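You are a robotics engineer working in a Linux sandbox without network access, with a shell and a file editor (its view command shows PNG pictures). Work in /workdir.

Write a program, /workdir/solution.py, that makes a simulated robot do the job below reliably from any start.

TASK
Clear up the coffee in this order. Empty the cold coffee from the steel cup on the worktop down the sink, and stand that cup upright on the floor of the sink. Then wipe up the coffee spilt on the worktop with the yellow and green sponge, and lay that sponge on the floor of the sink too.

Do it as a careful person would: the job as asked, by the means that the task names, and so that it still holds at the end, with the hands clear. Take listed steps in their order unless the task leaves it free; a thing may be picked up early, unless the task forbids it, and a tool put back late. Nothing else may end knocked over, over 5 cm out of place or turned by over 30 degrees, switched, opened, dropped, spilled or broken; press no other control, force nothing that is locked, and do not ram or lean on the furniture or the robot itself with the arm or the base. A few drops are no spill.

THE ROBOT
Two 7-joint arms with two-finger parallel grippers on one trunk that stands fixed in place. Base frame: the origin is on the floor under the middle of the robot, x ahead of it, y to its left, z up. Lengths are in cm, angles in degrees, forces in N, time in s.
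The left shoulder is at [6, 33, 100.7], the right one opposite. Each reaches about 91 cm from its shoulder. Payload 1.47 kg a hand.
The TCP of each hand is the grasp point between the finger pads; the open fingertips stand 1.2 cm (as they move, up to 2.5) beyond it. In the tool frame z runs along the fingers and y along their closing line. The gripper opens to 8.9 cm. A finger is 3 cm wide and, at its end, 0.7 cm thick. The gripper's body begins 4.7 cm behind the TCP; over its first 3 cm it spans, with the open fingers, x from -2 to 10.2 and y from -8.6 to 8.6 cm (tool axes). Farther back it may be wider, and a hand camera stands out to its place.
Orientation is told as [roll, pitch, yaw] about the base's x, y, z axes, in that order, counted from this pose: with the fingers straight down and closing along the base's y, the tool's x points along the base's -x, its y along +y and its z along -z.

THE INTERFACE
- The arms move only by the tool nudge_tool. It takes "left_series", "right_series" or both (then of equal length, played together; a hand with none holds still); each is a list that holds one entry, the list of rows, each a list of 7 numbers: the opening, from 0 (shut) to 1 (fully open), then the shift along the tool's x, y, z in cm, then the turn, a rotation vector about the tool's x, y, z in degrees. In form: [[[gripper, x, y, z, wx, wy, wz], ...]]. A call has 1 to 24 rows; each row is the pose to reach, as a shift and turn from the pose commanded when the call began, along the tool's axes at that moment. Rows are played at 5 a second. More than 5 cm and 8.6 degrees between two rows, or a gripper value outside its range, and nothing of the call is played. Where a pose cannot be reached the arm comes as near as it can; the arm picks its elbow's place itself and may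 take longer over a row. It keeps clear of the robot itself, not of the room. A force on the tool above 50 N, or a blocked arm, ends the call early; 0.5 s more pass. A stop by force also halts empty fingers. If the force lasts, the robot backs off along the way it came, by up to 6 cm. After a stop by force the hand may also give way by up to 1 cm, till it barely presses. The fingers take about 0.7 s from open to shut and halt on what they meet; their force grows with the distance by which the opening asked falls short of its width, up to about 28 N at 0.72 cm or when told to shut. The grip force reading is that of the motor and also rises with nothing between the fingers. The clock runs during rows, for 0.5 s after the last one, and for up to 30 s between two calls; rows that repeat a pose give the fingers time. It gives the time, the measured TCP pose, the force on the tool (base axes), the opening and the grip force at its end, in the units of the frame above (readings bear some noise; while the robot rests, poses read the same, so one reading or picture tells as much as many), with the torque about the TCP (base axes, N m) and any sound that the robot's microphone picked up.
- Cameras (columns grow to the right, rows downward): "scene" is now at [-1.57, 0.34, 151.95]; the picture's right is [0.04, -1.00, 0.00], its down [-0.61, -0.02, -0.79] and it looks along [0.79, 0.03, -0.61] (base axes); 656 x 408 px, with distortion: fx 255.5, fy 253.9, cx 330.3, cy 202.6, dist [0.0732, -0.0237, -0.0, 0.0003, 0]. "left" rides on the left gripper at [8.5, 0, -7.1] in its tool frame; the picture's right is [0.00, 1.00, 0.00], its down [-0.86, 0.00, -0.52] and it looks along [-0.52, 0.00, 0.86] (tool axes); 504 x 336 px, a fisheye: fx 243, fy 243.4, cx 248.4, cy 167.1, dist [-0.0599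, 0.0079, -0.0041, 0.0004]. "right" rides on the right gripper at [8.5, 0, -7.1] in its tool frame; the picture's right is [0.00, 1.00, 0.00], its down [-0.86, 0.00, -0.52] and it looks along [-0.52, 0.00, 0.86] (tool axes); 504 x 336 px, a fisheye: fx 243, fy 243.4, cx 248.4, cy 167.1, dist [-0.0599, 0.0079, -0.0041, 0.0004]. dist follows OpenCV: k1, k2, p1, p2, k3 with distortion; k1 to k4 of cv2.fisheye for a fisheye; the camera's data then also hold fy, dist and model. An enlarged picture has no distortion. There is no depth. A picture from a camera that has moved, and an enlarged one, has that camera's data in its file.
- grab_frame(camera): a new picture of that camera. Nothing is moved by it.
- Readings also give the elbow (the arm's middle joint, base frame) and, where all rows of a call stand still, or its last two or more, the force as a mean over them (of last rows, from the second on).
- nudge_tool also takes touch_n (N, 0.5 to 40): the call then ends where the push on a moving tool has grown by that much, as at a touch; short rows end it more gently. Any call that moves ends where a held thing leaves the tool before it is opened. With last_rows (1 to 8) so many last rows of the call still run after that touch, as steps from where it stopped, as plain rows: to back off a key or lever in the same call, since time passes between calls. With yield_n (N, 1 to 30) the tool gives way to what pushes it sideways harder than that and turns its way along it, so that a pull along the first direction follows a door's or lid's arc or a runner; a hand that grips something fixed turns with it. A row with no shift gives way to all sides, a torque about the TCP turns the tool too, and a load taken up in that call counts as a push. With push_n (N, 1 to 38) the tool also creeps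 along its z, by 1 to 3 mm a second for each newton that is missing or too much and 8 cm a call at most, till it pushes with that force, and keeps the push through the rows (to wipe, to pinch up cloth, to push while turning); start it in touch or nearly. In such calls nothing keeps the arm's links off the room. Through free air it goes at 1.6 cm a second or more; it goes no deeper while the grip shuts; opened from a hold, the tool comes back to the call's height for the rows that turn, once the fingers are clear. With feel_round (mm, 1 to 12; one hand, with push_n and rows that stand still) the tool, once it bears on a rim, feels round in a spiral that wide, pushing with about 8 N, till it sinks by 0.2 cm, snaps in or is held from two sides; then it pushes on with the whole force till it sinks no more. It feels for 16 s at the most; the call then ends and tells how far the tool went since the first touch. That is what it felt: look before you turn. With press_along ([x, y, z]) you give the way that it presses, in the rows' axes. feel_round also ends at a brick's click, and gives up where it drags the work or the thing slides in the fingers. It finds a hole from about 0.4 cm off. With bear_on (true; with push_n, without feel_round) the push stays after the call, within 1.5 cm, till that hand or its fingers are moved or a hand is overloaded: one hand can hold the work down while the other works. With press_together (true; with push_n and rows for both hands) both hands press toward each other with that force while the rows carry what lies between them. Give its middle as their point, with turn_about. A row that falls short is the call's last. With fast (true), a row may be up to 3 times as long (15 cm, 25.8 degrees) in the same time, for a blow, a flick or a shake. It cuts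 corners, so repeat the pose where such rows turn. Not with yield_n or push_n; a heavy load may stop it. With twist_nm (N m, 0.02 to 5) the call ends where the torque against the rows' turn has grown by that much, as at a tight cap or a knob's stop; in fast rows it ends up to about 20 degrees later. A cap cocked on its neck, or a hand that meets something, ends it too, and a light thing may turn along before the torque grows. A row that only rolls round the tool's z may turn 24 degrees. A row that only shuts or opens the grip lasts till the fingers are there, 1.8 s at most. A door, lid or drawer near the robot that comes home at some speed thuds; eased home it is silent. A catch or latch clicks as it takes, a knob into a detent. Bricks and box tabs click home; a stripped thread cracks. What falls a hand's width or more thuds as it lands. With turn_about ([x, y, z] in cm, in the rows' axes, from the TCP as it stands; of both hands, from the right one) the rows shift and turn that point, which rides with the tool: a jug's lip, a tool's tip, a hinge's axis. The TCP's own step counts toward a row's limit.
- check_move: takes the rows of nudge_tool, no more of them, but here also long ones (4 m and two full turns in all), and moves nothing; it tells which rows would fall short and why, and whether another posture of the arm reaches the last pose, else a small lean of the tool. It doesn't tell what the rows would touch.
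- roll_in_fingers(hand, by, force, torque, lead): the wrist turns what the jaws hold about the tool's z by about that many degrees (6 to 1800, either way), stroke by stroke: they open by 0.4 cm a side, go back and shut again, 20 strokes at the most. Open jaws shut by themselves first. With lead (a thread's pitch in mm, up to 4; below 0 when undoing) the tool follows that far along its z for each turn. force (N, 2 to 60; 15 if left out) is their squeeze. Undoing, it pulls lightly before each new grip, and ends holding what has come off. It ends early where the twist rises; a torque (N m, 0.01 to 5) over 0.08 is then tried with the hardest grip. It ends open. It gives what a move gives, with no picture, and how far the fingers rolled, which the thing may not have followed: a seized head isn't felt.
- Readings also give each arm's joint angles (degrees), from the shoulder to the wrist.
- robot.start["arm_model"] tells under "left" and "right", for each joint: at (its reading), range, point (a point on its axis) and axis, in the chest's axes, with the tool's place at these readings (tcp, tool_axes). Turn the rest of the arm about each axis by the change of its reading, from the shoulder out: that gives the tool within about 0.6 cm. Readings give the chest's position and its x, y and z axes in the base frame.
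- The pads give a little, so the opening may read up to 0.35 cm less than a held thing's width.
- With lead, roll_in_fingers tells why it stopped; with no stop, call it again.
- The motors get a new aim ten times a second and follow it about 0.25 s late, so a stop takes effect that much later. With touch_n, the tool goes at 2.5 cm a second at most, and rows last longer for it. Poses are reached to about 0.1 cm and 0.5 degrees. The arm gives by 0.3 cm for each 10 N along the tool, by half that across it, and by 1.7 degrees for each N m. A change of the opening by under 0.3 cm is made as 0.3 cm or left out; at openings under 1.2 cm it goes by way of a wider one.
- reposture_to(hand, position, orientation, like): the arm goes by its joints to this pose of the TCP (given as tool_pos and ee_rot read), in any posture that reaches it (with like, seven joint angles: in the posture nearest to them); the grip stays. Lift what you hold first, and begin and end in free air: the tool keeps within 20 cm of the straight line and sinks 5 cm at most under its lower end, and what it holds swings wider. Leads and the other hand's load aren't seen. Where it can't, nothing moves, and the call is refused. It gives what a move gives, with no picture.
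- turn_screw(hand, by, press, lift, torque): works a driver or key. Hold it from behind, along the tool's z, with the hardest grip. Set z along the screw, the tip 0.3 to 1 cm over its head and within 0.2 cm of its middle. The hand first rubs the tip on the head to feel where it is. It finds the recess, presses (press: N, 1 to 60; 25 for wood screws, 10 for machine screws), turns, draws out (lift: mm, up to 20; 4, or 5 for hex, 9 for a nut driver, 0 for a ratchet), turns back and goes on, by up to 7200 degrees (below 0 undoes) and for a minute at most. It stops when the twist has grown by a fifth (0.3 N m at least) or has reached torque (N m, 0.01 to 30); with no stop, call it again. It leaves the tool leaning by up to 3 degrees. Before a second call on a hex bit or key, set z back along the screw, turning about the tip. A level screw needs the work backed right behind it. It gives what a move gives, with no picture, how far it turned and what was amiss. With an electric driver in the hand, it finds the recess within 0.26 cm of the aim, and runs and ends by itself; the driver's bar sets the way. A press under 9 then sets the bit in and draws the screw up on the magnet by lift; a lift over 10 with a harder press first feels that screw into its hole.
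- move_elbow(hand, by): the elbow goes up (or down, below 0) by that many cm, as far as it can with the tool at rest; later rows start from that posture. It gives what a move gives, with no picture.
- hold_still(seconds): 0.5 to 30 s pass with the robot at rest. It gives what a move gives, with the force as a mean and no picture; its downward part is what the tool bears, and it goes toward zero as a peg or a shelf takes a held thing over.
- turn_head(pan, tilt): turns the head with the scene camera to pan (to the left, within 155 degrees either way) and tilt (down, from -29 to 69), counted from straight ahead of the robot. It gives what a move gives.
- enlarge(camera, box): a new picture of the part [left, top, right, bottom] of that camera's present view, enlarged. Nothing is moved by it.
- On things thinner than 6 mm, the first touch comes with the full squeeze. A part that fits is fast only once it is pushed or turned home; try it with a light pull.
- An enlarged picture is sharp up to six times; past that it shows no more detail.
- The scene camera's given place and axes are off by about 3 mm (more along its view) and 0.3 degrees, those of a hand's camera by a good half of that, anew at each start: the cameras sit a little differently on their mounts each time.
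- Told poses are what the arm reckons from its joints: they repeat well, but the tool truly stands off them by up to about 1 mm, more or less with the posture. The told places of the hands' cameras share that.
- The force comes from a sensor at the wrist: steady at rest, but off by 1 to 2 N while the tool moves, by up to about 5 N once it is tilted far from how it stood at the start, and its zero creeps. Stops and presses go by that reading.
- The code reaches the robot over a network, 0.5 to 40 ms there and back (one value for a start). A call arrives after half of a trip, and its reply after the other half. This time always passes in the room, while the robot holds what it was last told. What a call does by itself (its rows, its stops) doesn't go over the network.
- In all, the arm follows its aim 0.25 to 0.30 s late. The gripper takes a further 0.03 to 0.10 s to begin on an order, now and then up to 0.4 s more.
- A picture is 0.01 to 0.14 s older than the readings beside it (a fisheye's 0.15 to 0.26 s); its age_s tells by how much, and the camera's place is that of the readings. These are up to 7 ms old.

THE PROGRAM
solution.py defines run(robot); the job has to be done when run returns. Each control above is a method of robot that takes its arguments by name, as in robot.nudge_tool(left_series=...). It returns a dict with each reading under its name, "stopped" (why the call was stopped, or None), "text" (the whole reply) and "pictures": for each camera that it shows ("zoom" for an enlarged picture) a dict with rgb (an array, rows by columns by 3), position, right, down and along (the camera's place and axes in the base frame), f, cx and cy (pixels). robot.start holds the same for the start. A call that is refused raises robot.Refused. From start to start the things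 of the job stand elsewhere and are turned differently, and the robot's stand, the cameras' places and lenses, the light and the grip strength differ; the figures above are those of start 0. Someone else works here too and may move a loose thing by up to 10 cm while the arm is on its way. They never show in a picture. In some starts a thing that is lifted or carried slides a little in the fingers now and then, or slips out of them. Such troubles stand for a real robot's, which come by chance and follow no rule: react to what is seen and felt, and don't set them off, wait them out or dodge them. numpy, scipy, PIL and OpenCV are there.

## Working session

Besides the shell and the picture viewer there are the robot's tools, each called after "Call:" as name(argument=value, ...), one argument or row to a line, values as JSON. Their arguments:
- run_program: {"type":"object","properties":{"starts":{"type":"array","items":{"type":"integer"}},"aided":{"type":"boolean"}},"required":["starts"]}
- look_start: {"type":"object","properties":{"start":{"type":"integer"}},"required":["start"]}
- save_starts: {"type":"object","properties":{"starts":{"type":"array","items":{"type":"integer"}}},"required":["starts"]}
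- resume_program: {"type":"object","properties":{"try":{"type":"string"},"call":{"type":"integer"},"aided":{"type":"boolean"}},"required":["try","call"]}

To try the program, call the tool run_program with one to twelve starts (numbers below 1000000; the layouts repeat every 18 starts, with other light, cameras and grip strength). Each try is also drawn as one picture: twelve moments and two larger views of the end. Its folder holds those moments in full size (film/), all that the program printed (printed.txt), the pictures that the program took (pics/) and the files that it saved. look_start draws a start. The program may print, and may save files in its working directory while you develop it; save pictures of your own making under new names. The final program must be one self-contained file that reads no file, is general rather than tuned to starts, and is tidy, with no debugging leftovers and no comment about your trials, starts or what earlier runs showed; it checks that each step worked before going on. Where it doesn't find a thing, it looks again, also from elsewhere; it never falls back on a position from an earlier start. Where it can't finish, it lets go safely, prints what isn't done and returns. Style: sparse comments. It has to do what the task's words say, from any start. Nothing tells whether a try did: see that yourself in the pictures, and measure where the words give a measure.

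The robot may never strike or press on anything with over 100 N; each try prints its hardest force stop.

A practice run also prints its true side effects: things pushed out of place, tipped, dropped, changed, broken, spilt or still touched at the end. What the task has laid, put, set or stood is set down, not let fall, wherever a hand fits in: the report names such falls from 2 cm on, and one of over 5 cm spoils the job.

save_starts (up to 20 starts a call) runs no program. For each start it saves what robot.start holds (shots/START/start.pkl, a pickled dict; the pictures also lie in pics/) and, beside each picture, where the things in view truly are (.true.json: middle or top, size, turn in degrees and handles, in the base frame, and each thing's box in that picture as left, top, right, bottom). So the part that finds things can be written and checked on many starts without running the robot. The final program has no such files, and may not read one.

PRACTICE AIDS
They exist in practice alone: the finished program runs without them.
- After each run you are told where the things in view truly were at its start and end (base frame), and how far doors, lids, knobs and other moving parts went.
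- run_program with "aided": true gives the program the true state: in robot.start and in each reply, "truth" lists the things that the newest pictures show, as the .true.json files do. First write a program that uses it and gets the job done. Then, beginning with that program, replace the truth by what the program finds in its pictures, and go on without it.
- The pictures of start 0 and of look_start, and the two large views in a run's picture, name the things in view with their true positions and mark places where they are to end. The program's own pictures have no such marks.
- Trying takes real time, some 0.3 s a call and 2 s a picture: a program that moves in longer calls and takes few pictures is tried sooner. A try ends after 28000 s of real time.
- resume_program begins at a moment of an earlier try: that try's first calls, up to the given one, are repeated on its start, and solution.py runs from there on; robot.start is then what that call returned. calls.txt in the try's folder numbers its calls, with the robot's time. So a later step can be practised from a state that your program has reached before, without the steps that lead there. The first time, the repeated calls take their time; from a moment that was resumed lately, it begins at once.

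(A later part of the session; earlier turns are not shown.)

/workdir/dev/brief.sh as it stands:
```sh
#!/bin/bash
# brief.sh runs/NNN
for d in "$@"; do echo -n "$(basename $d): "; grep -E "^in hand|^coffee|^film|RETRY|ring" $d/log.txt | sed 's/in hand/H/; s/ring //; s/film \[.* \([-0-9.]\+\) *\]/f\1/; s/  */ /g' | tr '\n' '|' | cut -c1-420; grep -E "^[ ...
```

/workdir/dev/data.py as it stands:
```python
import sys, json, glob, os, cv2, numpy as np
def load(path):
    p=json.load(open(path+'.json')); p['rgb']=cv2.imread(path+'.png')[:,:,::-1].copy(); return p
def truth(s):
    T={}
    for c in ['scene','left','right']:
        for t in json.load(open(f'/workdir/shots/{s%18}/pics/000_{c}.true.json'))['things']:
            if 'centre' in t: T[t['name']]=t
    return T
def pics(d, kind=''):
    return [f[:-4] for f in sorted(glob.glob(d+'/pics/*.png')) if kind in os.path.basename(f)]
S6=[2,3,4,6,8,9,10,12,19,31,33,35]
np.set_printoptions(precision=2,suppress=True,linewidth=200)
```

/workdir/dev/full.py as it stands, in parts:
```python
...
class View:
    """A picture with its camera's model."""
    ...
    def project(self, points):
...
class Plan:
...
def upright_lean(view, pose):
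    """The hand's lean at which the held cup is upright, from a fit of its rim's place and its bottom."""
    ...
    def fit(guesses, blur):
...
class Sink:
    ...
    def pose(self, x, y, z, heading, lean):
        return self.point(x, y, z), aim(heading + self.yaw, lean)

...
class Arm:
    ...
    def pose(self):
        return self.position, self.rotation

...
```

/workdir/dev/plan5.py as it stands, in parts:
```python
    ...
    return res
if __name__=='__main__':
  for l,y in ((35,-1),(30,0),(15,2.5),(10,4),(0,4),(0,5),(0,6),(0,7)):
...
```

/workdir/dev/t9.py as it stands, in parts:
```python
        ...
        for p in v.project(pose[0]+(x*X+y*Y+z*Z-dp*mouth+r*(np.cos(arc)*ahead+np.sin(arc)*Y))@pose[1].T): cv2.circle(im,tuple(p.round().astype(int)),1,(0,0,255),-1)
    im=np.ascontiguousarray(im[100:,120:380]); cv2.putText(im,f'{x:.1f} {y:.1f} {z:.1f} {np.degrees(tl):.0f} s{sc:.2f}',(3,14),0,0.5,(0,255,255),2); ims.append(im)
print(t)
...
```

Call:
run_program(
  starts=[56,72,75,76,77,78,79,80,81,82,84,85],
)

```text
start 56: the program ran to its end; ended at 190 s after 94 calls; force stops 0; side effects: none; picture: runs/011_start56/film.png
truly, at the start (base frame, cm): steel cup middle [87.1, -11.9, 91.8], turned 139.0 degrees; kitchen sink middle [66.5, 23.5, 78.5], turned -90.0 degrees; kitchen sink top [62.0, 23.5, 70.2], turned -90.0 degrees; sponge middle [64.7, -50.6, 89.6]; green rag middle [51.0, -20.1, 88.1], its own corners [[44.5, -14.1, 88.1], [47.8, -28.4, 88.1], [57.5, -26.1, 88.1], [54.1, -11.9, 88.1]], 100% lying open; tap spout middle [77.3, 11.8, 113.6], turned to 0.0 degrees (shut -35.0, open 70.0)
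truly, at the end (base frame, cm): steel cup middle [61.9, 25.7, 74.0], turned 71.0 degrees; kitchen sink middle [66.5, 23.5, 78.5], turned -90.0 degrees; kitchen sink top [62.0, 23.5, 70.2], turned -90.0 degrees; sponge middle [59.9, 2.3, 71.8]; pink rimmed food box middle [59.0, 64.3, 96.9], turned -90.0 degrees; mint dish cloth middle [60.2, 65.8, 97.9], its own corners [[52.9, 69.2, 101.5], [54.0, 61.0, 93.2], [64.4, 61.7, 101.7], [66.0, 68.8, 101.0]], 71% lying open; steel rice bowl middle [56.5, 75.5, 95.4], turned -90.0 degrees; drinking flask cap middle [69.5, 72.8, 109.4], turned -90.0 degrees; steel cup middle [55.0, 86.5, 96.5], turned -90.0 degrees
truly, parts that move: tap spout turns from -35 (shut) to 70 (open) degrees: 0 at the start, 0 to 0 on the way, 0 at the end; tap lever turns from 0 (shut) to 55 (open) degrees: 0 at the start, 0 to 0 on the way, 0 at the end; top kitchen drawer slides from 0 (shut) to 400 (open) mm: 0 at the start, 0 to 0 on the way, 0 at the end; dish soap pump slides from 0 (shut) to 12 (open) mm: -0 at the start, -0 to -0 on the way, -0 at the end; right sink cupboard door turns from 0 (shut) to 100 (open) degrees: 0 at the start, 0 to 0 on the way, 0 at the end; left sink cupboard door turns from 0 (shut) to 100 (open) degrees: 0 at the start, 0 to 0 on the way, 0 at the end
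All done.

start 72: the program ran to its end; ended at 173 s after 78 calls; force stops 0; side effects: none; picture: runs/011_start72/film.png
truly, at the start (base frame, cm): steel cup middle [63.5, -22.1, 91.8], turned 107.0 degrees; kitchen sink middle [66.5, 28.5, 78.5], turned -90.0 degrees; kitchen sink top [62.0, 28.5, 70.2], turned -90.0 degrees; sponge middle [57.0, -51.6, 89.6]; green rag middle [51.0, -15.1, 88.1], its own corners [[44.5, -9.1, 88.1], [47.8, -23.4, 88.1], [57.5, -21.0, 88.1], [54.1, -6.9, 88.1]], 100% lying open; tap spout middle [77.3, 16.8, 113.6], turned to 0.0 degrees (shut -35.0, open 70.0)
truly, at the end (base frame, cm): steel cup middle [62.3, 31.7, 74.0], turned 76.0 degrees; kitchen sink middle [66.5, 28.5, 78.5], turned -90.0 degrees; kitchen sink top [62.0, 28.5, 70.2], turned -90.0 degrees; sponge middle [60.3, 7.3, 71.8]; pink rimmed food box middle [59.0, 69.3, 96.9], turned -90.0 degrees; mint dish cloth middle [60.2, 70.8, 97.9], its own corners [[52.9, 74.2, 101.5], [54.0, 66.0, 93.2], [64.4, 66.7, 101.7], [66.0, 73.9, 101.0]], 71% lying open; steel rice bowl middle [56.5, 80.5, 95.4], turned -90.0 degrees
truly, parts that move: tap spout turns from -35 (shut) to 70 (open) degrees: 0 at the start, 0 to 0 on the way, 0 at the end; tap lever turns from 0 (shut) to 55 (open) degrees: 0 at the start, 0 to 0 on the way, 0 at the end; top kitchen drawer slides from 0 (shut) to 400 (open) mm: 0 at the start, 0 to 0 on the way, 0 at the end; dish soap pump slides from 0 (shut) to 12 (open) mm: -0 at the start, -0 to -0 on the way, -0 at the end; right sink cupboard door turns from 0 (shut) to 100 (open) degrees: 0 at the start, 0 to 0 on the way, 0 at the end; left sink cupboard door turns from 0 (shut) to 100 (open)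 degrees: 0 at the start, 0 to 0 on the way, 0 at the end
All done.

start 75: the program ran to its end; ended at 193 s after 93 calls; force stops 0; side effects: none; picture: runs/011_start75/film.png
truly, at the start (base frame, cm): steel cup middle [71.1, -19.0, 91.8], turned 40.0 degrees; kitchen sink middle [71.5, 28.5, 78.5], turned -90.0 degrees; kitchen sink top [67.0, 28.5, 70.2], turned -90.0 degrees; sponge middle [66.9, -53.3, 89.6]; green rag middle [56.0, -15.1, 88.1], its own corners [[49.5, -9.1, 88.1], [52.8, -23.4, 88.1], [62.5, -21.1, 88.1], [59.1, -6.9, 88.1]], 100% lying open
truly, at the end (base frame, cm): steel cup middle [67.0, 31.7, 74.0], turned 1.0 degrees; kitchen sink middle [71.5, 28.5, 78.5], turned -90.0 degrees; kitchen sink top [67.0, 28.5, 70.2], turned -90.0 degrees; sponge middle [67.6, 7.1, 71.8]; pink rimmed food box middle [64.0, 69.3, 96.9], turned -90.0 degrees; mint dish cloth middle [65.2, 70.8, 97.9], its own corners [[57.9, 74.2, 101.5], [59.0, 66.0, 93.2], [69.4, 66.7, 101.7], [71.0, 73.8, 101.0]], 71% lying open
truly, parts that move: tap lever turns from 0 (shut) to 55 (open) degrees: 0 at the start, 0 to 0 on the way, 0 at the end; tap spout turns from -35 (shut) to 70 (open) degrees: 0 at the start, 0 to 0 on the way, 0 at the end; top kitchen drawer slides from 0 (shut) to 400 (open) mm: 0 at the start, 0 to 0 on the way, 0 at the end; dish soap pump slides from 0 (shut) to 12 (open) mm: -0 at the start, -0 to -0 on the way, -0 at the end; right sink cupboard door turns from 0 (shut) to 100 (open) degrees: 0 at the start, 0 to 0 on the way, 0 at the end; left sink cupboard door turns from 0 (shut) to 100 (open) degrees: 0 at the start, 0 to 0 on the way, 0 at the end
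All done.

start 76: the program ran to its end; ended at 169 s after 78 calls; force stops 0; side effects: none; picture: runs/011_start76/film.png
truly, at the start (base frame, cm): steel cup middle [63.8, -8.2, 91.8], turned 136.0 degrees; kitchen sink middle [66.5, 33.5, 78.5], turned -90.0 degrees; kitchen sink top [62.0, 33.5, 70.2], turned -90.0 degrees; sponge middle [67.4, -50.6, 89.6]; green rag middle [51.0, -10.1, 88.1], its own corners [[44.5, -4.1, 88.1], [47.8, -18.4, 88.1], [57.5, -16.1, 88.1], [54.1, -1.9, 88.1]], 100% lying open; tap spout middle [77.3, 21.8, 113.6], turned to 0.0 degrees (shut -35.0, open 70.0)
truly, at the end (base frame, cm): steel cup middle [61.1, 36.4, 74.0], turned 77.0 degrees; kitchen sink middle [66.5, 33.5, 78.5], turned -90.0 degrees; kitchen sink top [62.0, 33.5, 70.2], turned -90.0 degrees; sponge middle [60.9, 12.0, 71.8]; pink rimmed food box middle [59.0, 74.3, 96.9], turned -90.0 degrees; mint dish cloth middle [60.2, 75.8, 97.9], its own corners [[52.9, 79.2, 101.5], [54.0, 71.0, 93.2], [64.4, 71.7, 101.7], [66.0, 78.8, 101.0]], 71% lying open
truly, parts that move: tap spout turns from -35 (shut) to 70 (open) degrees: 0 at the start, 0 to 0 on the way, 0 at the end; tap lever turns from 0 (shut) to 55 (open) degrees: 0 at the start, 0 to 0 on the way, 0 at the end; top kitchen drawer slides from 0 (shut) to 400 (open) mm: 0 at the start, 0 to 0 on the way, 0 at the end; dish soap pump slides from 0 (shut) to 12 (open) mm: -0 at the start, -0 to -0 on the way, -0 at the end; right sink cupboard door turns from 0 (shut) to 100 (open) degrees: 0 at the start, 0 to 0 on the way, 0 at the end; left sink cupboard door turns from 0 (shut) to 100 (open) degrees: 0 at the start, 0 to 0 on the way, 0 at the end
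All done.

start 77: the program ran to its end; ended at 257 s after 127 calls; force stops 0; side effects: none; picture: runs/011_start77/film.png
truly, at the start (base frame, cm): steel cup middle [67.8, -26.7, 91.8], turned 179.0 degrees; kitchen sink middle [66.5, 28.5, 78.5], turned -90.0 degrees; kitchen sink top [62.0, 28.5, 70.2], turned -90.0 degrees; sponge middle [71.3, -43.9, 89.6]
truly, at the end (base frame, cm): steel cup middle [61.1, 31.1, 74.0], turned 124.0 degrees; kitchen sink middle [66.5, 28.5, 78.5], turned -90.0 degrees; kitchen sink top [62.0, 28.5, 70.2], turned -90.0 degrees; sponge middle [59.8, 6.6, 71.8]; pink rimmed food box middle [59.0, 69.3, 96.9], turned -90.0 degrees; mint dish cloth middle [60.2, 70.8, 97.9], its own corners [[52.9, 74.2, 101.5], [54.0, 66.0, 93.2], [64.4, 66.7, 101.7], [66.0, 73.8, 101.0]], 71% lying open; steel rice bowl middle [56.5, 80.5, 95.4], turned -90.0 degrees
truly, parts that move: tap lever turns from 0 (shut) to 55 (open) degrees: 0 at the start, 0 to 0 on the way, 0 at the end; top kitchen drawer slides from 0 (shut) to 400 (open) mm: 0 at the start, 0 to 0 on the way, 0 at the end; tap spout turns from -35 (shut) to 70 (open) degrees: 0 at the start, 0 to 0 on the way, 0 at the end; dish soap pump slides from 0 (shut) to 12 (open) mm: -0 at the start, -0 to -0 on the way, -0 at the end; right sink cupboard door turns from 0 (shut) to 100 (open) degrees: 0 at the start, 0 to 0 on the way, 0 at the end; left sink cupboard door turns from 0 (shut) to 100 (open) degrees: 0 at the start, 0 to 0 on the way, 0 at the end
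Trying again: coffee stays in the cup.
All done.

start 78: the program ran to its end; ended at 167 s after 77 calls; force stops 0; side effects: none; picture: runs/011_start78/film.png
truly, at the start (base frame, cm): steel cup middle [64.8, -8.5, 91.8], turned 0.0 degrees; kitchen sink middle [66.5, 28.5, 78.5], turned -90.0 degrees; kitchen sink top [62.0, 28.5, 70.2], turned -90.0 degrees; sponge middle [68.1, -37.1, 89.6]; green rag middle [51.0, -15.1, 88.1], its own corners [[44.5, -9.1, 88.1], [47.8, -23.4, 88.1], [57.5, -21.1, 88.1], [54.1, -6.9, 88.1]], 100% lying open; tap spout middle [77.3, 16.8, 113.6], turned to 0.0 degrees (shut -35.0, open 70.0)
truly, at the end (base frame, cm): steel cup middle [60.8, 32.5, 74.0], turned -55.0 degrees; kitchen sink middle [66.5, 28.5, 78.5], turned -90.0 degrees; kitchen sink top [62.0, 28.5, 70.2], turned -90.0 degrees; sponge middle [59.2, 7.5, 71.8]; pink rimmed food box middle [59.0, 69.3, 96.9], turned -90.0 degrees; mint dish cloth middle [60.2, 70.8, 97.9], its own corners [[52.9, 74.2, 101.5], [54.0, 66.0, 93.2], [64.4, 66.7, 101.7], [66.0, 73.8, 101.0]], 71% lying open; steel rice bowl middle [56.5, 80.5, 95.4], turned -90.0 degrees
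truly, parts that move: tap spout turns from -35 (shut) to 70 (open) degrees: 0 at the start, 0 to 0 on the way, 0 at the end; tap lever turns from 0 (shut) to 55 (open) degrees: 0 at the start, 0 to 0 on the way, 0 at the end; dish soap pump slides from 0 (shut) to 12 (open) mm: -0 at the start, -0 to -0 on the way, -0 at the end; right sink cupboard door turns from 0 (shut) to 100 (open) degrees: 0 at the start, 0 to 0 on the way, 0 at the end; left sink cupboard door turns from 0 (shut) to 100 (open) degrees: 0 at the start, 0 to 0 on the way, 0 at the end; top kitchen drawer slides from 0 (shut) to 400 (open) mm: 0 at the start, 0 to 0 on the way, 0 at the end
All done.

start 79: the program ran to its end; ended at 185 s after 94 calls; force stops 0; side effects: none; picture: runs/011_start79/film.png
truly, at the start (base frame, cm): steel cup middle [69.0, -26.8, 91.8], turned -155.0 degrees; kitchen sink middle [66.5, 23.5, 78.5], turned -90.0 degrees; kitchen sink top [62.0, 23.5, 70.2], turned -90.0 degrees; sponge middle [63.1, -52.3, 89.6]; green rag middle [51.0, -20.1, 88.1], its own corners [[44.5, -14.1, 88.1], [47.8, -28.4, 88.1], [57.5, -26.1, 88.1], [54.1, -11.9, 88.1]], 100% lying open
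truly, at the end (base frame, cm): steel cup middle [61.7, 26.8, 74.0], turned 168.0 degrees; kitchen sink middle [66.5, 23.5, 78.5], turned -90.0 degrees; kitchen sink top [62.0, 23.5, 70.2], turned -90.0 degrees; sponge middle [59.3, 2.4, 71.8]; pink rimmed food box middle [59.0, 64.3, 96.9], turned -90.0 degrees; mint dish cloth middle [60.2, 65.8, 97.9], its own corners [[52.9, 69.2, 101.5], [54.0, 61.0, 93.2], [64.4, 61.7, 101.7], [66.0, 68.8, 101.0]], 71% lying open; steel rice bowl middle [56.5, 75.5, 95.4], turned -90.0 degrees; drinking flask cap middle [69.5, 72.8, 109.4], turned -90.0 degrees; steel cup middle [55.0, 86.5, 96.5], turned -90.0 degrees
truly, parts that move: tap lever turns from 0 (shut) to 55 (open) degrees: 0 at the start, 0 to 0 on the way, 0 at the end; tap spout turns from -35 (shut) to 70 (open) degrees: 0 at the start, 0 to 0 on the way, 0 at the end; top kitchen drawer slides from 0 (shut) to 400 (open) mm: 0 at the start, 0 to 0 on the way, 0 at the end; dish soap pump slides from 0 (shut) to 12 (open) mm: -0 at the start, -0 to -0 on the way, -0 at the end; right sink cupboard door turns from 0 (shut) to 100 (open) degrees: 0 at the start, 0 to 0 on the way, 0 at the end; left sink cupboard door turns from 0 (shut) to 100 (open) degrees: 0 at the start, 0 to 0 on the way, 0 at the end
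All done.

start 80: the program ran to its end; ended at 194 s after 94 calls; force stops 0; side effects: none; picture: runs/011_start80/film.png
truly, at the start (base frame, cm): steel cup middle [68.6, -33.3, 91.8], turned 26.0 degrees; kitchen sink middle [66.5, 23.5, 78.5], turned -90.0 degrees; kitchen sink top [62.0, 23.5, 70.2], turned -90.0 degrees; sponge middle [57.8, -57.3, 89.6]; green rag middle [51.0, -20.1, 88.1], its own corners [[44.5, -14.1, 88.1], [47.8, -28.4, 88.1], [57.5, -26.1, 88.1], [54.1, -11.9, 88.1]], 100% lying open; tap spout middle [77.3, 11.8, 113.6], turned to 0.0 degrees (shut -35.0, open 70.0)
truly, at the end (base frame, cm): steel cup middle [61.4, 27.5, 74.0], turned -10.0 degrees; kitchen sink middle [66.5, 23.5, 78.5], turned -90.0 degrees; kitchen sink top [62.0, 23.5, 70.2], turned -90.0 degrees; sponge middle [59.7, 2.8, 71.8]; pink rimmed food box middle [59.0, 64.3, 96.9], turned -90.0 degrees; mint dish cloth middle [60.2, 65.8, 97.9], its own corners [[52.9, 69.2, 101.5], [54.0, 61.0, 93.2], [64.4, 61.7, 101.7], [66.0, 68.8, 101.0]], 71% lying open; steel rice bowl middle [56.5, 75.5, 95.4], turned -90.0 degrees; drinking flask cap middle [69.5, 72.8, 109.4], turned -90.0 degrees; steel cup middle [55.0, 86.5, 96.5], turned -90.0 degrees
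truly, parts that move: tap spout turns from -35 (shut) to 70 (open) degrees: 0 at the start, 0 to 0 on the way, 0 at the end; tap lever turns from 0 (shut) to 55 (open) degrees: 0 at the start, 0 to 0 on the way, 0 at the end; top kitchen drawer slides from 0 (shut) to 400 (open) mm: 0 at the start, 0 to 0 on the way, 0 at the end; dish soap pump slides from 0 (shut) to 12 (open) mm: -0 at the start, -0 to -0 on the way, -0 at the end; right sink cupboard door turns from 0 (shut) to 100 (open) degrees: 0 at the start, 0 to 0 on the way, 0 at the end; left sink cupboard door turns from 0 (shut) to 100 (open) degrees: 0 at the start, 0 to 0 on the way, 0 at the end
All done.

start 81: the program ran to its end; ended at 167 s after 78 calls; force stops 0; side effects: none; picture: runs/011_start81/film.png
truly, at the start (base frame, cm): steel cup middle [65.6, -14.7, 91.8], turned 12.0 degrees; kitchen sink middle [66.5, 23.5, 78.5], turned -90.0 degrees; kitchen sink top [62.0, 23.5, 70.2], turned -90.0 degrees; sponge middle [65.5, -52.1, 89.6]; green rag middle [51.0, -20.1, 88.1], its own corners [[44.5, -14.1, 88.1], [47.8, -28.4, 88.1], [57.5, -26.1, 88.1], [54.1, -11.9, 88.1]], 100% lying open; tap spout middle [77.3, 11.8, 113.6], turned to 0.0 degrees (shut -35.0, open 70.0)
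truly, at the end (base frame, cm): steel cup middle [61.9, 26.6, 74.0], turned -15.0 degrees; kitchen sink middle [66.5, 23.5, 78.5], turned -90.0 degrees; kitchen sink top [62.0, 23.5, 70.2], turned -90.0 degrees; sponge middle [59.7, 1.7, 71.8]; pink rimmed food box middle [59.0, 64.3, 96.9], turned -90.0 degrees; mint dish cloth middle [60.2, 65.8, 97.9], its own corners [[52.9, 69.2, 101.5], [54.0, 61.0, 93.2], [64.4, 61.7, 101.7], [66.0, 68.8, 101.0]], 71% lying open; steel rice bowl middle [56.5, 75.5, 95.4], turned -90.0 degrees; steel cup middle [55.0, 86.5, 96.5], turned -90.0 degrees
truly, parts that move: tap spout turns from -35 (shut) to 70 (open) degrees: 0 at the start, 0 to 0 on the way, 0 at the end; tap lever turns from 0 (shut) to 55 (open) degrees: 0 at the start, 0 to 0 on the way, 0 at the end; dish soap pump slides from 0 (shut) to 12 (open) mm: -0 at the start, -0 to -0 on the way, -0 at the end; right sink cupboard door turns from 0 (shut) to 100 (open) degrees: 0 at the start, 0 to 0 on the way, 0 at the end; left sink cupboard door turns from 0 (shut) to 100 (open) degrees: 0 at the start, 0 to 0 on the way, 0 at the end; top kitchen drawer slides from 0 (shut) to 400 (open) mm: 0 at the start, 0 to 0 on the way, 0 at the end
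All done.

start 82: the program ran to its end; ended at 168 s after 80 calls; force stops 0; side effects: none; picture: runs/011_start82/film.png
truly, at the start (base frame, cm): steel cup middle [64.7, -21.6, 91.8], turned 79.0 degrees; kitchen sink middle [61.5, 28.5, 78.5], turned -90.0 degrees; kitchen sink top [57.0, 28.5, 70.2], turned -90.0 degrees; sponge middle [46.4, -44.7, 89.6]; tap spout middle [72.3, 16.8, 113.6], turned to 0.0 degrees (shut -35.0, open 70.0); green rag middle [46.0, -15.1, 88.1], its own corners [[39.5, -9.1, 88.1], [42.8, -23.4, 88.1], [52.5, -21.1, 88.1], [49.1, -6.9, 88.1]], 100% lying open
truly, at the end (base frame, cm): steel cup middle [56.8, 31.6, 74.0], turned 35.0 degrees; kitchen sink middle [61.5, 28.5, 78.5], turned -90.0 degrees; kitchen sink top [57.0, 28.5, 70.2], turned -90.0 degrees; sponge middle [55.3, 6.8, 71.8]; pink rimmed food box middle [54.0, 69.3, 96.9], turned -90.0 degrees; mint dish cloth middle [55.2, 70.8, 97.9], its own corners [[47.9, 74.2, 101.5], [49.0, 66.0, 93.2], [59.4, 66.7, 101.7], [61.0, 73.8, 101.0]], 71% lying open; steel rice bowl middle [51.5, 80.5, 95.4], turned -90.0 degrees; long spoon middle [69.6, 68.0, 103.6], turned -90.0 degrees; empty drinking flask middle [64.5, 77.6, 101.6], turned -90.0 degrees; long spoon middle [71.0, 68.0, 103.6], turned -90.0 degrees
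truly, parts that move: tap spout turns from -35 (shut) to 70 (open) degrees: 0 at the start, 0 to 0 on the way, 0 at the end; tap lever turns from 0 (shut) to 55 (open) degrees: 0 at the start, 0 to 0 on the way, 0 at the end; top kitchen drawer slides from 0 (shut) to 400 (open) mm: 0 at the start, 0 to 0 on the way, 0 at the end; dish soap pump slides from 0 (shut) to 12 (open) mm: -0 at the start, -0 to -0 on the way, -0 at the end; right sink cupboard door turns from 0 (shut) to 100 (open) degrees: 0 at the start, 0 to 0 on the way, 0 at the end; left sink cupboard door turns from 0 (shut) to 100 (open) degrees: 0 at the start, 0 to 0 on the way, 0 at the end
All done.

start 84: the program ran to its end; ended at 206 s after 105 calls; force stops 0; side effects: none; picture: runs/011_start84/film.png
truly, at the start (base frame, cm): steel cup middle [72.5, -25.9, 91.8], turned 117.0 degrees; kitchen sink middle [71.5, 23.5, 78.5], turned -90.0 degrees; sponge middle [76.7, -48.3, 89.6]; green rag middle [56.0, -20.1, 88.1], its own corners [[49.5, -14.1, 88.1], [52.8, -28.4, 88.1], [62.5, -26.1, 88.1], [59.1, -11.9, 88.1]], 100% lying open
truly, at the end (base frame, cm): steel cup middle [65.7, 26.7, 74.0], turned 81.0 degrees; kitchen sink middle [71.5, 23.5, 78.5], turned -90.0 degrees; kitchen sink top [67.0, 23.5, 70.2], turned -90.0 degrees; sponge middle [64.1, 1.8, 71.8]; pink rimmed food box middle [64.0, 64.3, 96.9], turned -90.0 degrees; mint dish cloth middle [65.2, 65.8, 97.9], its own corners [[57.9, 69.2, 101.5], [59.0, 61.0, 93.2], [69.4, 61.7, 101.7], [71.0, 68.8, 101.0]], 71% lying open; steel rice bowl middle [61.5, 75.5, 95.4], turned -90.0 degrees
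truly, parts that move: tap lever turns from 0 (shut) to 55 (open) degrees: 0 at the start, 0 to 0 on the way, 0 at the end; tap spout turns from -35 (shut) to 70 (open) degrees: 0 at the start, 0 to 0 on the way, 0 at the end; top kitchen drawer slides from 0 (shut) to 400 (open) mm: 0 at the start, 0 to 0 on the way, 0 at the end; dish soap pump slides from 0 (shut) to 12 (open) mm: -0 at the start, -0 to -0 on the way, -0 at the end; right sink cupboard door turns from 0 (shut) to 100 (open) degrees: 0 at the start, 0 to 0 on the way, 0 at the end; left sink cupboard door turns from 0 (shut) to 100 (open) degrees: 0 at the start, 0 to 0 on the way, 0 at the end
All done.

start 85: the program ran to its end; ended at 165 s after 77 calls; force stops 0; side effects: none; picture: runs/011_start85/film.png
truly, at the start (base frame, cm): steel cup middle [68.7, -14.3, 91.8], turned -135.0 degrees; kitchen sink middle [66.5, 28.5, 78.5], turned -90.0 degrees; kitchen sink top [62.0, 28.5, 70.2], turned -90.0 degrees; sponge middle [67.2, -38.1, 89.6]; green rag middle [51.0, -15.1, 88.1], its own corners [[44.5, -9.1, 88.1], [47.8, -23.4, 88.1], [57.5, -21.1, 88.1], [54.1, -6.9, 88.1]], 100% lying open; tap spout middle [77.3, 16.8, 113.6], turned to 0.0 degrees (shut -35.0, open 70.0)
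truly, at the end (base frame, cm): steel cup middle [61.4, 32.1, 74.0], turned 169.0 degrees; kitchen sink middle [66.5, 28.5, 78.5], turned -90.0 degrees; kitchen sink top [62.0, 28.5, 70.2], turned -90.0 degrees; sponge middle [59.9, 6.6, 71.8]; pink rimmed food box middle [59.0, 69.3, 96.9], turned -90.0 degrees; mint dish cloth middle [60.2, 70.8, 97.9], its own corners [[52.9, 74.2, 101.5], [54.0, 66.0, 93.2], [64.4, 66.7, 101.7], [66.0, 73.8, 101.0]], 71% lying open; steel rice bowl middle [56.5, 80.5, 95.4], turned -90.0 degrees
truly, parts that move: tap spout turns from -35 (shut) to 70 (open) degrees: 0 at the start, 0 to 0 on the way, 0 at the end; tap lever turns from 0 (shut) to 55 (open) degrees: 0 at the start, 0 to 0 on the way, 0 at the end; top kitchen drawer slides from 0 (shut) to 400 (open) mm: 0 at the start, 0 to 0 on the way, 0 at the end; dish soap pump slides from 0 (shut) to 12 (open) mm: -0 at the start, -0 to -0 on the way, -0 at the end; right sink cupboard door turns from 0 (shut) to 100 (open) degrees: 0 at the start, 0 to 0 on the way, 0 at the end; left sink cupboard door turns from 0 (shut) to 100 (open) degrees: 0 at the start, 0 to 0 on the way, 0 at the end
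All done.
```

```bash
cd /workdir/runs; ../dev/brief.sh 011_*; sed -n '/RETRY/,/^spills/p' 011_start77/log.txt | sed 's/STOP stopped in row.*/STOP/' | cut -c1-130
```

```text
011_start56:  0.72| 0.82| 0.67| 0.79| 0.81| 0.63|H [ 0.2 0.1 -2.4 17. ] 0.31|H [-0.1 0.1 -2.3 31. ] 0.27| 0.8|coffee 0.0 [-5.2 1.9 77.7]|f0.07|f0.022|
   grip 7.15/24.5 .. 7.05/21.0
011_start72:  0.85| 0.78| 0.66|H [ 0. -0.2 -2.2 20. ] 0.32|H [-0.2 -0.2 -2.2 20. ] 0.32| 0.83|coffee 0.0 [-4.8 2.9 77.7]|f0.048|f0.02|
   grip 6.84/21.1 .. 6.75/18.8
011_start75:  0.87| 0.8| 0.71| 0.82| 0.71| 0.58|H [-0.3 0. -1.9 31. ] 0.38|H [-0.1 -0.2 -2.2 30. ] 0.37| 0.85|coffee 0.0 [-5. 3.2 77.7]|f0.047|f0.021|
   grip 7.26/26.3 .. 7.26/25.9
011_start76:  0.85| 0.84| 0.6|H [-0.4 0.2 -0.2 28. ] 0.35|H [-0.4 0.2 -0.3 27. ] 0.32| 0.82|coffee 0.0 [-5.4 2.5 77.7]|f0.06|f0.023|
   grip 7.25/23.8 .. 6.79/22.8
011_start77:  0.87| 0.8| 0.71| 0.83| 0.81| 0.63|H [-0.3 0.1 -2.3 6. ] 0.27|H [-0.7 0.1 -1.8 6. ] 0.31| 0.69|coffee 0.0 [-5. 2.9 77.7]|RETRY coffee stays in the cup| 0.83| 0.81| 0.78| 0.53|H [ 0.1 0.1 -2.4 17. ] 0.28|H [ 0.1 0. -2.7 15. ] 0.29| 0.82|coffee 0.0 [-5. 2.7 77.7]|f0.068|f0.019|
   grip 7.15/27.0 .. 6.8/27.1
011_start78:  0.78| 0.7| 0.58|H [-0.5 -0.2 -2. 24. ] 0.31|H [-0.3 -0.1 -2.1 20. ] 0.28| 0.84|coffee 0.0 [-5. 3.2 77.7]|f0.069|f0.017|
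   grip 7.2/27.2 .. 6.84/26.3
011_start79:  0.84| 0.81| 0.74| 0.84| 0.77| 0.61|H [ 0.3 0.1 -2.4 30. ] 0.36|H [ 0.1 0.1 -2.2 30. ] 0.36| 0.83|coffee 0.0 [-5. 3. 77.7]|f0.071|f0.019|
   grip 6.99/27.2 .. 6.83/27.0
011_start80:  0.85| 0.81| 0.66| 0.76| 0.75| 0.6|H [-0.1 0.2 -2.3 26. ] 0.34|H [-0.3 0.1 -2.2 23. ] 0.32| 0.86|coffee 0.0 [-5.1 3.2 77.7]|f0.049|f0.023|
   grip 6.95/18.7 .. 6.76/19.2
011_start81:  0.82| 0.83| 0.6|H [ 0. 0.2 -2.4 29. ] 0.36|H [-0.7 0. -2.7 34. ] 0.29| 0.85|coffee 0.0 [-5.1 3.1 77.7]|f0.063|f0.022|
   grip 7.28/20.4 .. 6.89/20.5
011_start82:  0.83| 0.66| 0.62|H [-0.9 -0.2 -1.2 31. ] 0.35|H [-0.5 -0.1 -1.9 28. ] 0.35| 0.84|coffee 0.0 [-4.9 3.3 77.7]|f0.063|f0.021|
   grip 7.08/27.4 .. 6.85/25.5
011_start84:  0.84| 0.81| 0.71| 0.8| 0.8| 0.63|H [ 0.1 0. -2.7 24. ] 0.31|H [-0.1 -0.2 -2.5 23. ] 0.3| 0.84|coffee 0.0 [-5. 3.1 77.7]|f0.069|f0.019|
   grip 6.85/27.0 .. 6.79/26.1
011_start85:  0.83| 0.8| 0.6|H [-0.5 0.2 -1.9 30. ] 0.36|H [-0.5 -0.1 -2.7 20. ] 0.28| 0.84|coffee 0.0 [-5.2 3.7 77.7]|f0.056|f0.019|
   grip 7.28/26.9 .. 6.8/25.6
RETRY coffee stays in the cup
90.2 l 2  [61.1 32.1 95. ] [ -9  15   8 101   4  63 -82] F [-0.3  0.4  0.3] o 8.88 0.1  
92.2 l 6  [ 47.3  32.2 110.1] [-10 -13   7 109   7  83 -84] F [-0.4  0.2  0.5] o 8.88 0.1  
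94.7 l swing [ 29.  59. 120.] [-48 -28  -1 107   0  91  -4] F [0.3 0.3 0.9] o 8.88 0.0  
97.5 l swing [ 47.2  33.6 110. ] [ -12  -13   -5  113   29   85 -100] F [-0.2  0.8  0.4] o 8.88 0.1  
99.6 l 7  [60.8 33.6 94. ] [  -9   17   -3  104   34   65 -108] F [-0.2  0.6  1.3] o 8.88 0.0  
  ring 0.83
100.9 l 3  [60.2 36.7 87.2] [ -12   22   -3  108   37   59 -116] F [0.  0.6 0.7] o 8.88 0.0  
  ring 0.81
  seen 0 [61.1 31.1 77.7]
102.2 l 3  [60.9 32.9 80.4] [  -8   29   -2  109   42   50 -119] F [-0.2  0.5  0.5] o 8.88 0.1  
  ring 0.78
  seen 1 [61.1 31.2 77.7]
105.2 l 11 {'touch_n': 4} [61.3 30.2 75.8] [  -6   34    1  109   45   44 -121] F [0.1 0.5 0.7] o 8.88 0.1  
  ring 0.53
  seen 2 [61.2 31.2 77.7]
107.1 l 1  [61.3 30.3 75.8] [  -7   34    1  109   46   44 -121] F [-0.1  0.7  0.4] o 6.76 28.4  
108.3 l 3  [61.3 30.2 77.8] [  -6   32    0  109   44   46 -120] F [-0.1  0.5  0.1] o 6.76 27.4  
110.1 l 6  [61.3 30.3 89. ] [  -6   20   -2  108   38   57 -110] F [-0.2  0.4 -0.5] o 6.76 27.8  
111.5 l 4  [60.7 23.2 90. ] [  3  12   1 120  42  38 -88] F [0.  0.3 0.1] o 6.76 28.1  
115.9 l 19  [60.1  5.2 90.9] [ 31  15  -3 120  17  16 -22] F [-0.1  0.4  0.1] o 6.76 27.8  
119.1 l 13  [60.2  5.2 91. ] [ 51  30 -27  91   7  59  60] F [-0.6  0.2 -0.1] o 6.72 27.3  
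122.3 l 13  [60.2  5.2 91. ] [ 56  35 -38  85  22  67 124] F [ 0.1  0.2 -0.6] o 6.76 27.4  
125.8 l 14  [62.3  4.2 86.2] [ 36  28 -18 108  73  39  75] F [0.  1.1 0.1] o 6.8 26.7  
129.2 l 14  [65.2  4.3 91. ] [ 17  33  -8 109 112  68  38] F [-0.2  0.7 -0.3] o 6.8 27.7  
in hand [ 0.1  0.1 -2.4 17. ] 0.28
137.0 l 17  [60.2  5.2 91. ] [ 50  33 -29  85  15  66  95] F [-0.3  0.7 -0.3] o 6.8 27.4  
141.0 l 17  [60.2  5.3 91. ] [ 30  15  -3 120  16  16 -22] F [ 0.2  0.5 -0.1] o 6.8 26.8  
143.3 l 8  [61.5 30.2 88. ] [  -7   21    0  107   37   56 -110] F [-0.2  0.4  0.5] o 6.8 26.7  
in hand [ 0.1  0.  -2.7 15. ] 0.29
145.8 l 3  [61.4 30.2 88. ] [  1  20  -3 107  20  53 -95] F [-0.5  0.8 -0.4] o 6.8 27.2  
150.2 l 19 {'touch_n': 6} [61.4 30.2 78.7] [   0   29   -1  110   24   41 -100] F [-0.7  0.5  0.3] o 6.8 26.5  
153.5 l 19 {'touch_n': 3} [61.4 30.2 75.3] [  -1   33    0  110   25   37 -101] F [-0.1  0.5  1.1] o 6.8 27.1 STOP
154.5 l 1  [61.4 30.2 75.3] [  -1   33    0  110   25   37 -101] F [-0.2  0.6  0.8] o 8.88 0.0  
156.5 l 7  [60.7 34.3 91. ] [ -4  17  -3 106  19  58 -97] F [-0.8  0.6  0.3] o 8.88 0.0  
  ring 0.82
coffee 0.0 [-5.   2.7 77.7]
157.7 l 2  [60.5 35.3 95. ] [ -5  15  -4 102  18  64 -96] F [-0.2  0.7  0.1] o 8.88 0.0  
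159.7 l 6  [ 47.2  35.4 110. ] [ -6 -13  -5 110  14  84 -93] F [0.1 0.6 0.7] o 8.88 0.1  
162.2 l swing [ 29.  59. 120.] [-48 -28   0 108   0  91  -4] F [-0.2  0.4 -0.3] o 8.88 0.1  
spills [(array([ 50.5, -38. ]), array([ 58.1, -28.8]))]
```

```bash
cd /workdir/dev; python3 - <<'E'
from full import *
from data import *
import full; full.dbg=lambda *a:None
fs=pics('/workdir/runs/011_start77','_left')
print([f[-8:] for f in fs])
ims=[np.ascontiguousarray((255*(View(load(f)).rgb/255)**0.6).astype(np.uint8)[:,:,::-1]) for f in fs[-12:]]
ims=[cv2.resize(i,(378,252)) for i in ims]
cv2.imwrite('/workdir/v/a.png',np.vstack([np.hstack(ims[i:i+4]) for i in range(0,12,4)]))
E
```

```text
['000_left', '030_left', '033_left', '035_left', '049_left', '055_left', '063_left', '070_left', '073_left', '075_left', '077_left', '092_left', '097_left', '105_left']
```

View /workdir/v/a.png

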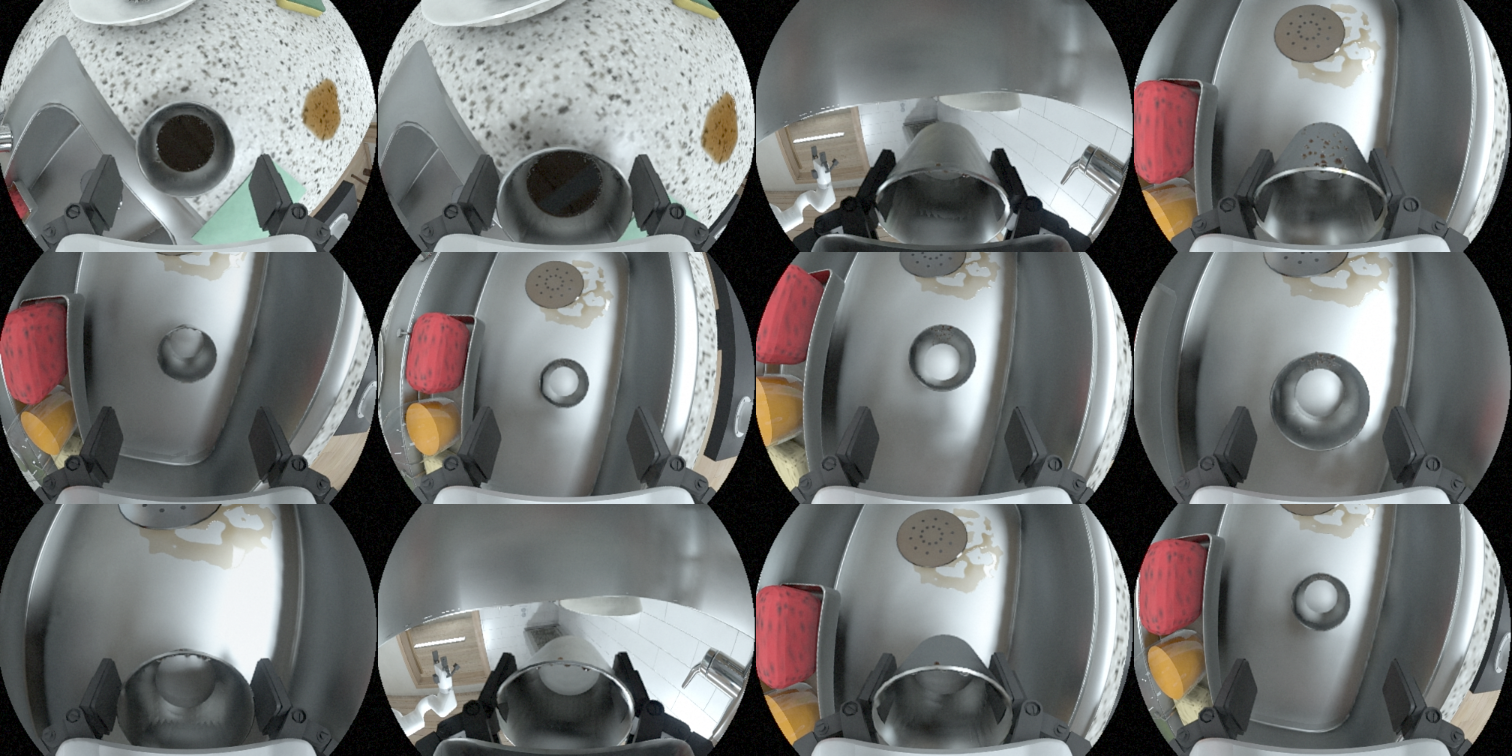

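```bash
cd /workdir/dev; cat > t11.py <<'E'
from full import *
import full
from data import *
def toolpose(v):
    y=v.axes[0]; a=np.array([-0.52,0,0.86]); a/=np.linalg.norm(a); d=np.array([-a[2],0,a[0]])
    R=v.axes.T@np.array([[0,1,0],d,a]); return v.position-R@[8.5,0,-7.1],R
def held(d):
    out=[]
    for f in pics(d,'_left'):
        v=View(load(f)); p,R=toolpose(v)
        if R[2,2]>-0.3: out.append(f); out.append(pics(d,'_left')[pics(d,'_left').index(f)+1])
    return out
def sheet(fs,fit,out='/workdir/v/a.png',cols=6):
    ims=[]
    for f in fs:
        v=View(load(f)); pose=toolpose(v); g,sc=fit(v,pose)
        im=np.ascontiguousarray((255*(v.rgb/255)**0.6).astype(np.uint8)[:,:,::-1]); x,y,z,tl=g; tl=np.radians(tl); arc=np.radians(np.arange(0,360,10))[:,None]
        mouth,ahead=np.sin(tl)*X-np.cos(tl)*Z,np.cos(tl)*X+np.sin(tl)*Z
        for dp,r in ((0,3.62),(7.2,2.6)):
            for p in v.project(pose[0]+(x*X+y*Y+z*Z-dp*mouth+r*(np.cos(arc)*ahead+np.sin(arc)*Y))@pose[1].T): cv2.circle(im,tuple(p.round().astype(int)),1,(0,0,255),-1)
        im=np.ascontiguousarray(im[110:,120:380]); cv2.putText(im,f.split('start')[1][:2]+f' {x:.1f} {y:.1f} {z:.1f} {np.degrees(tl):.0f} s{sc:.2f}',(3,14),0,0.5,(0,255,255),2); ims.append(im)
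    while len(ims)%cols: ims.append(ims[0]*0)
    cv2.imwrite(out,np.vstack([np.hstack(ims[i:i+cols]) for i in range(0,len(ims),cols)]))
def current(v,pose):
    got=[]; full.dbg=lambda *a: got.append(a); upright_lean(v,pose); return got[0][1],got[0][2]
if __name__=='__main__':
    sheet([f for d in sorted(glob.glob('/workdir/runs/011_*')) for f in held(d)][:24],current)
E
python3 t11.py
```

```text
(no output)
```

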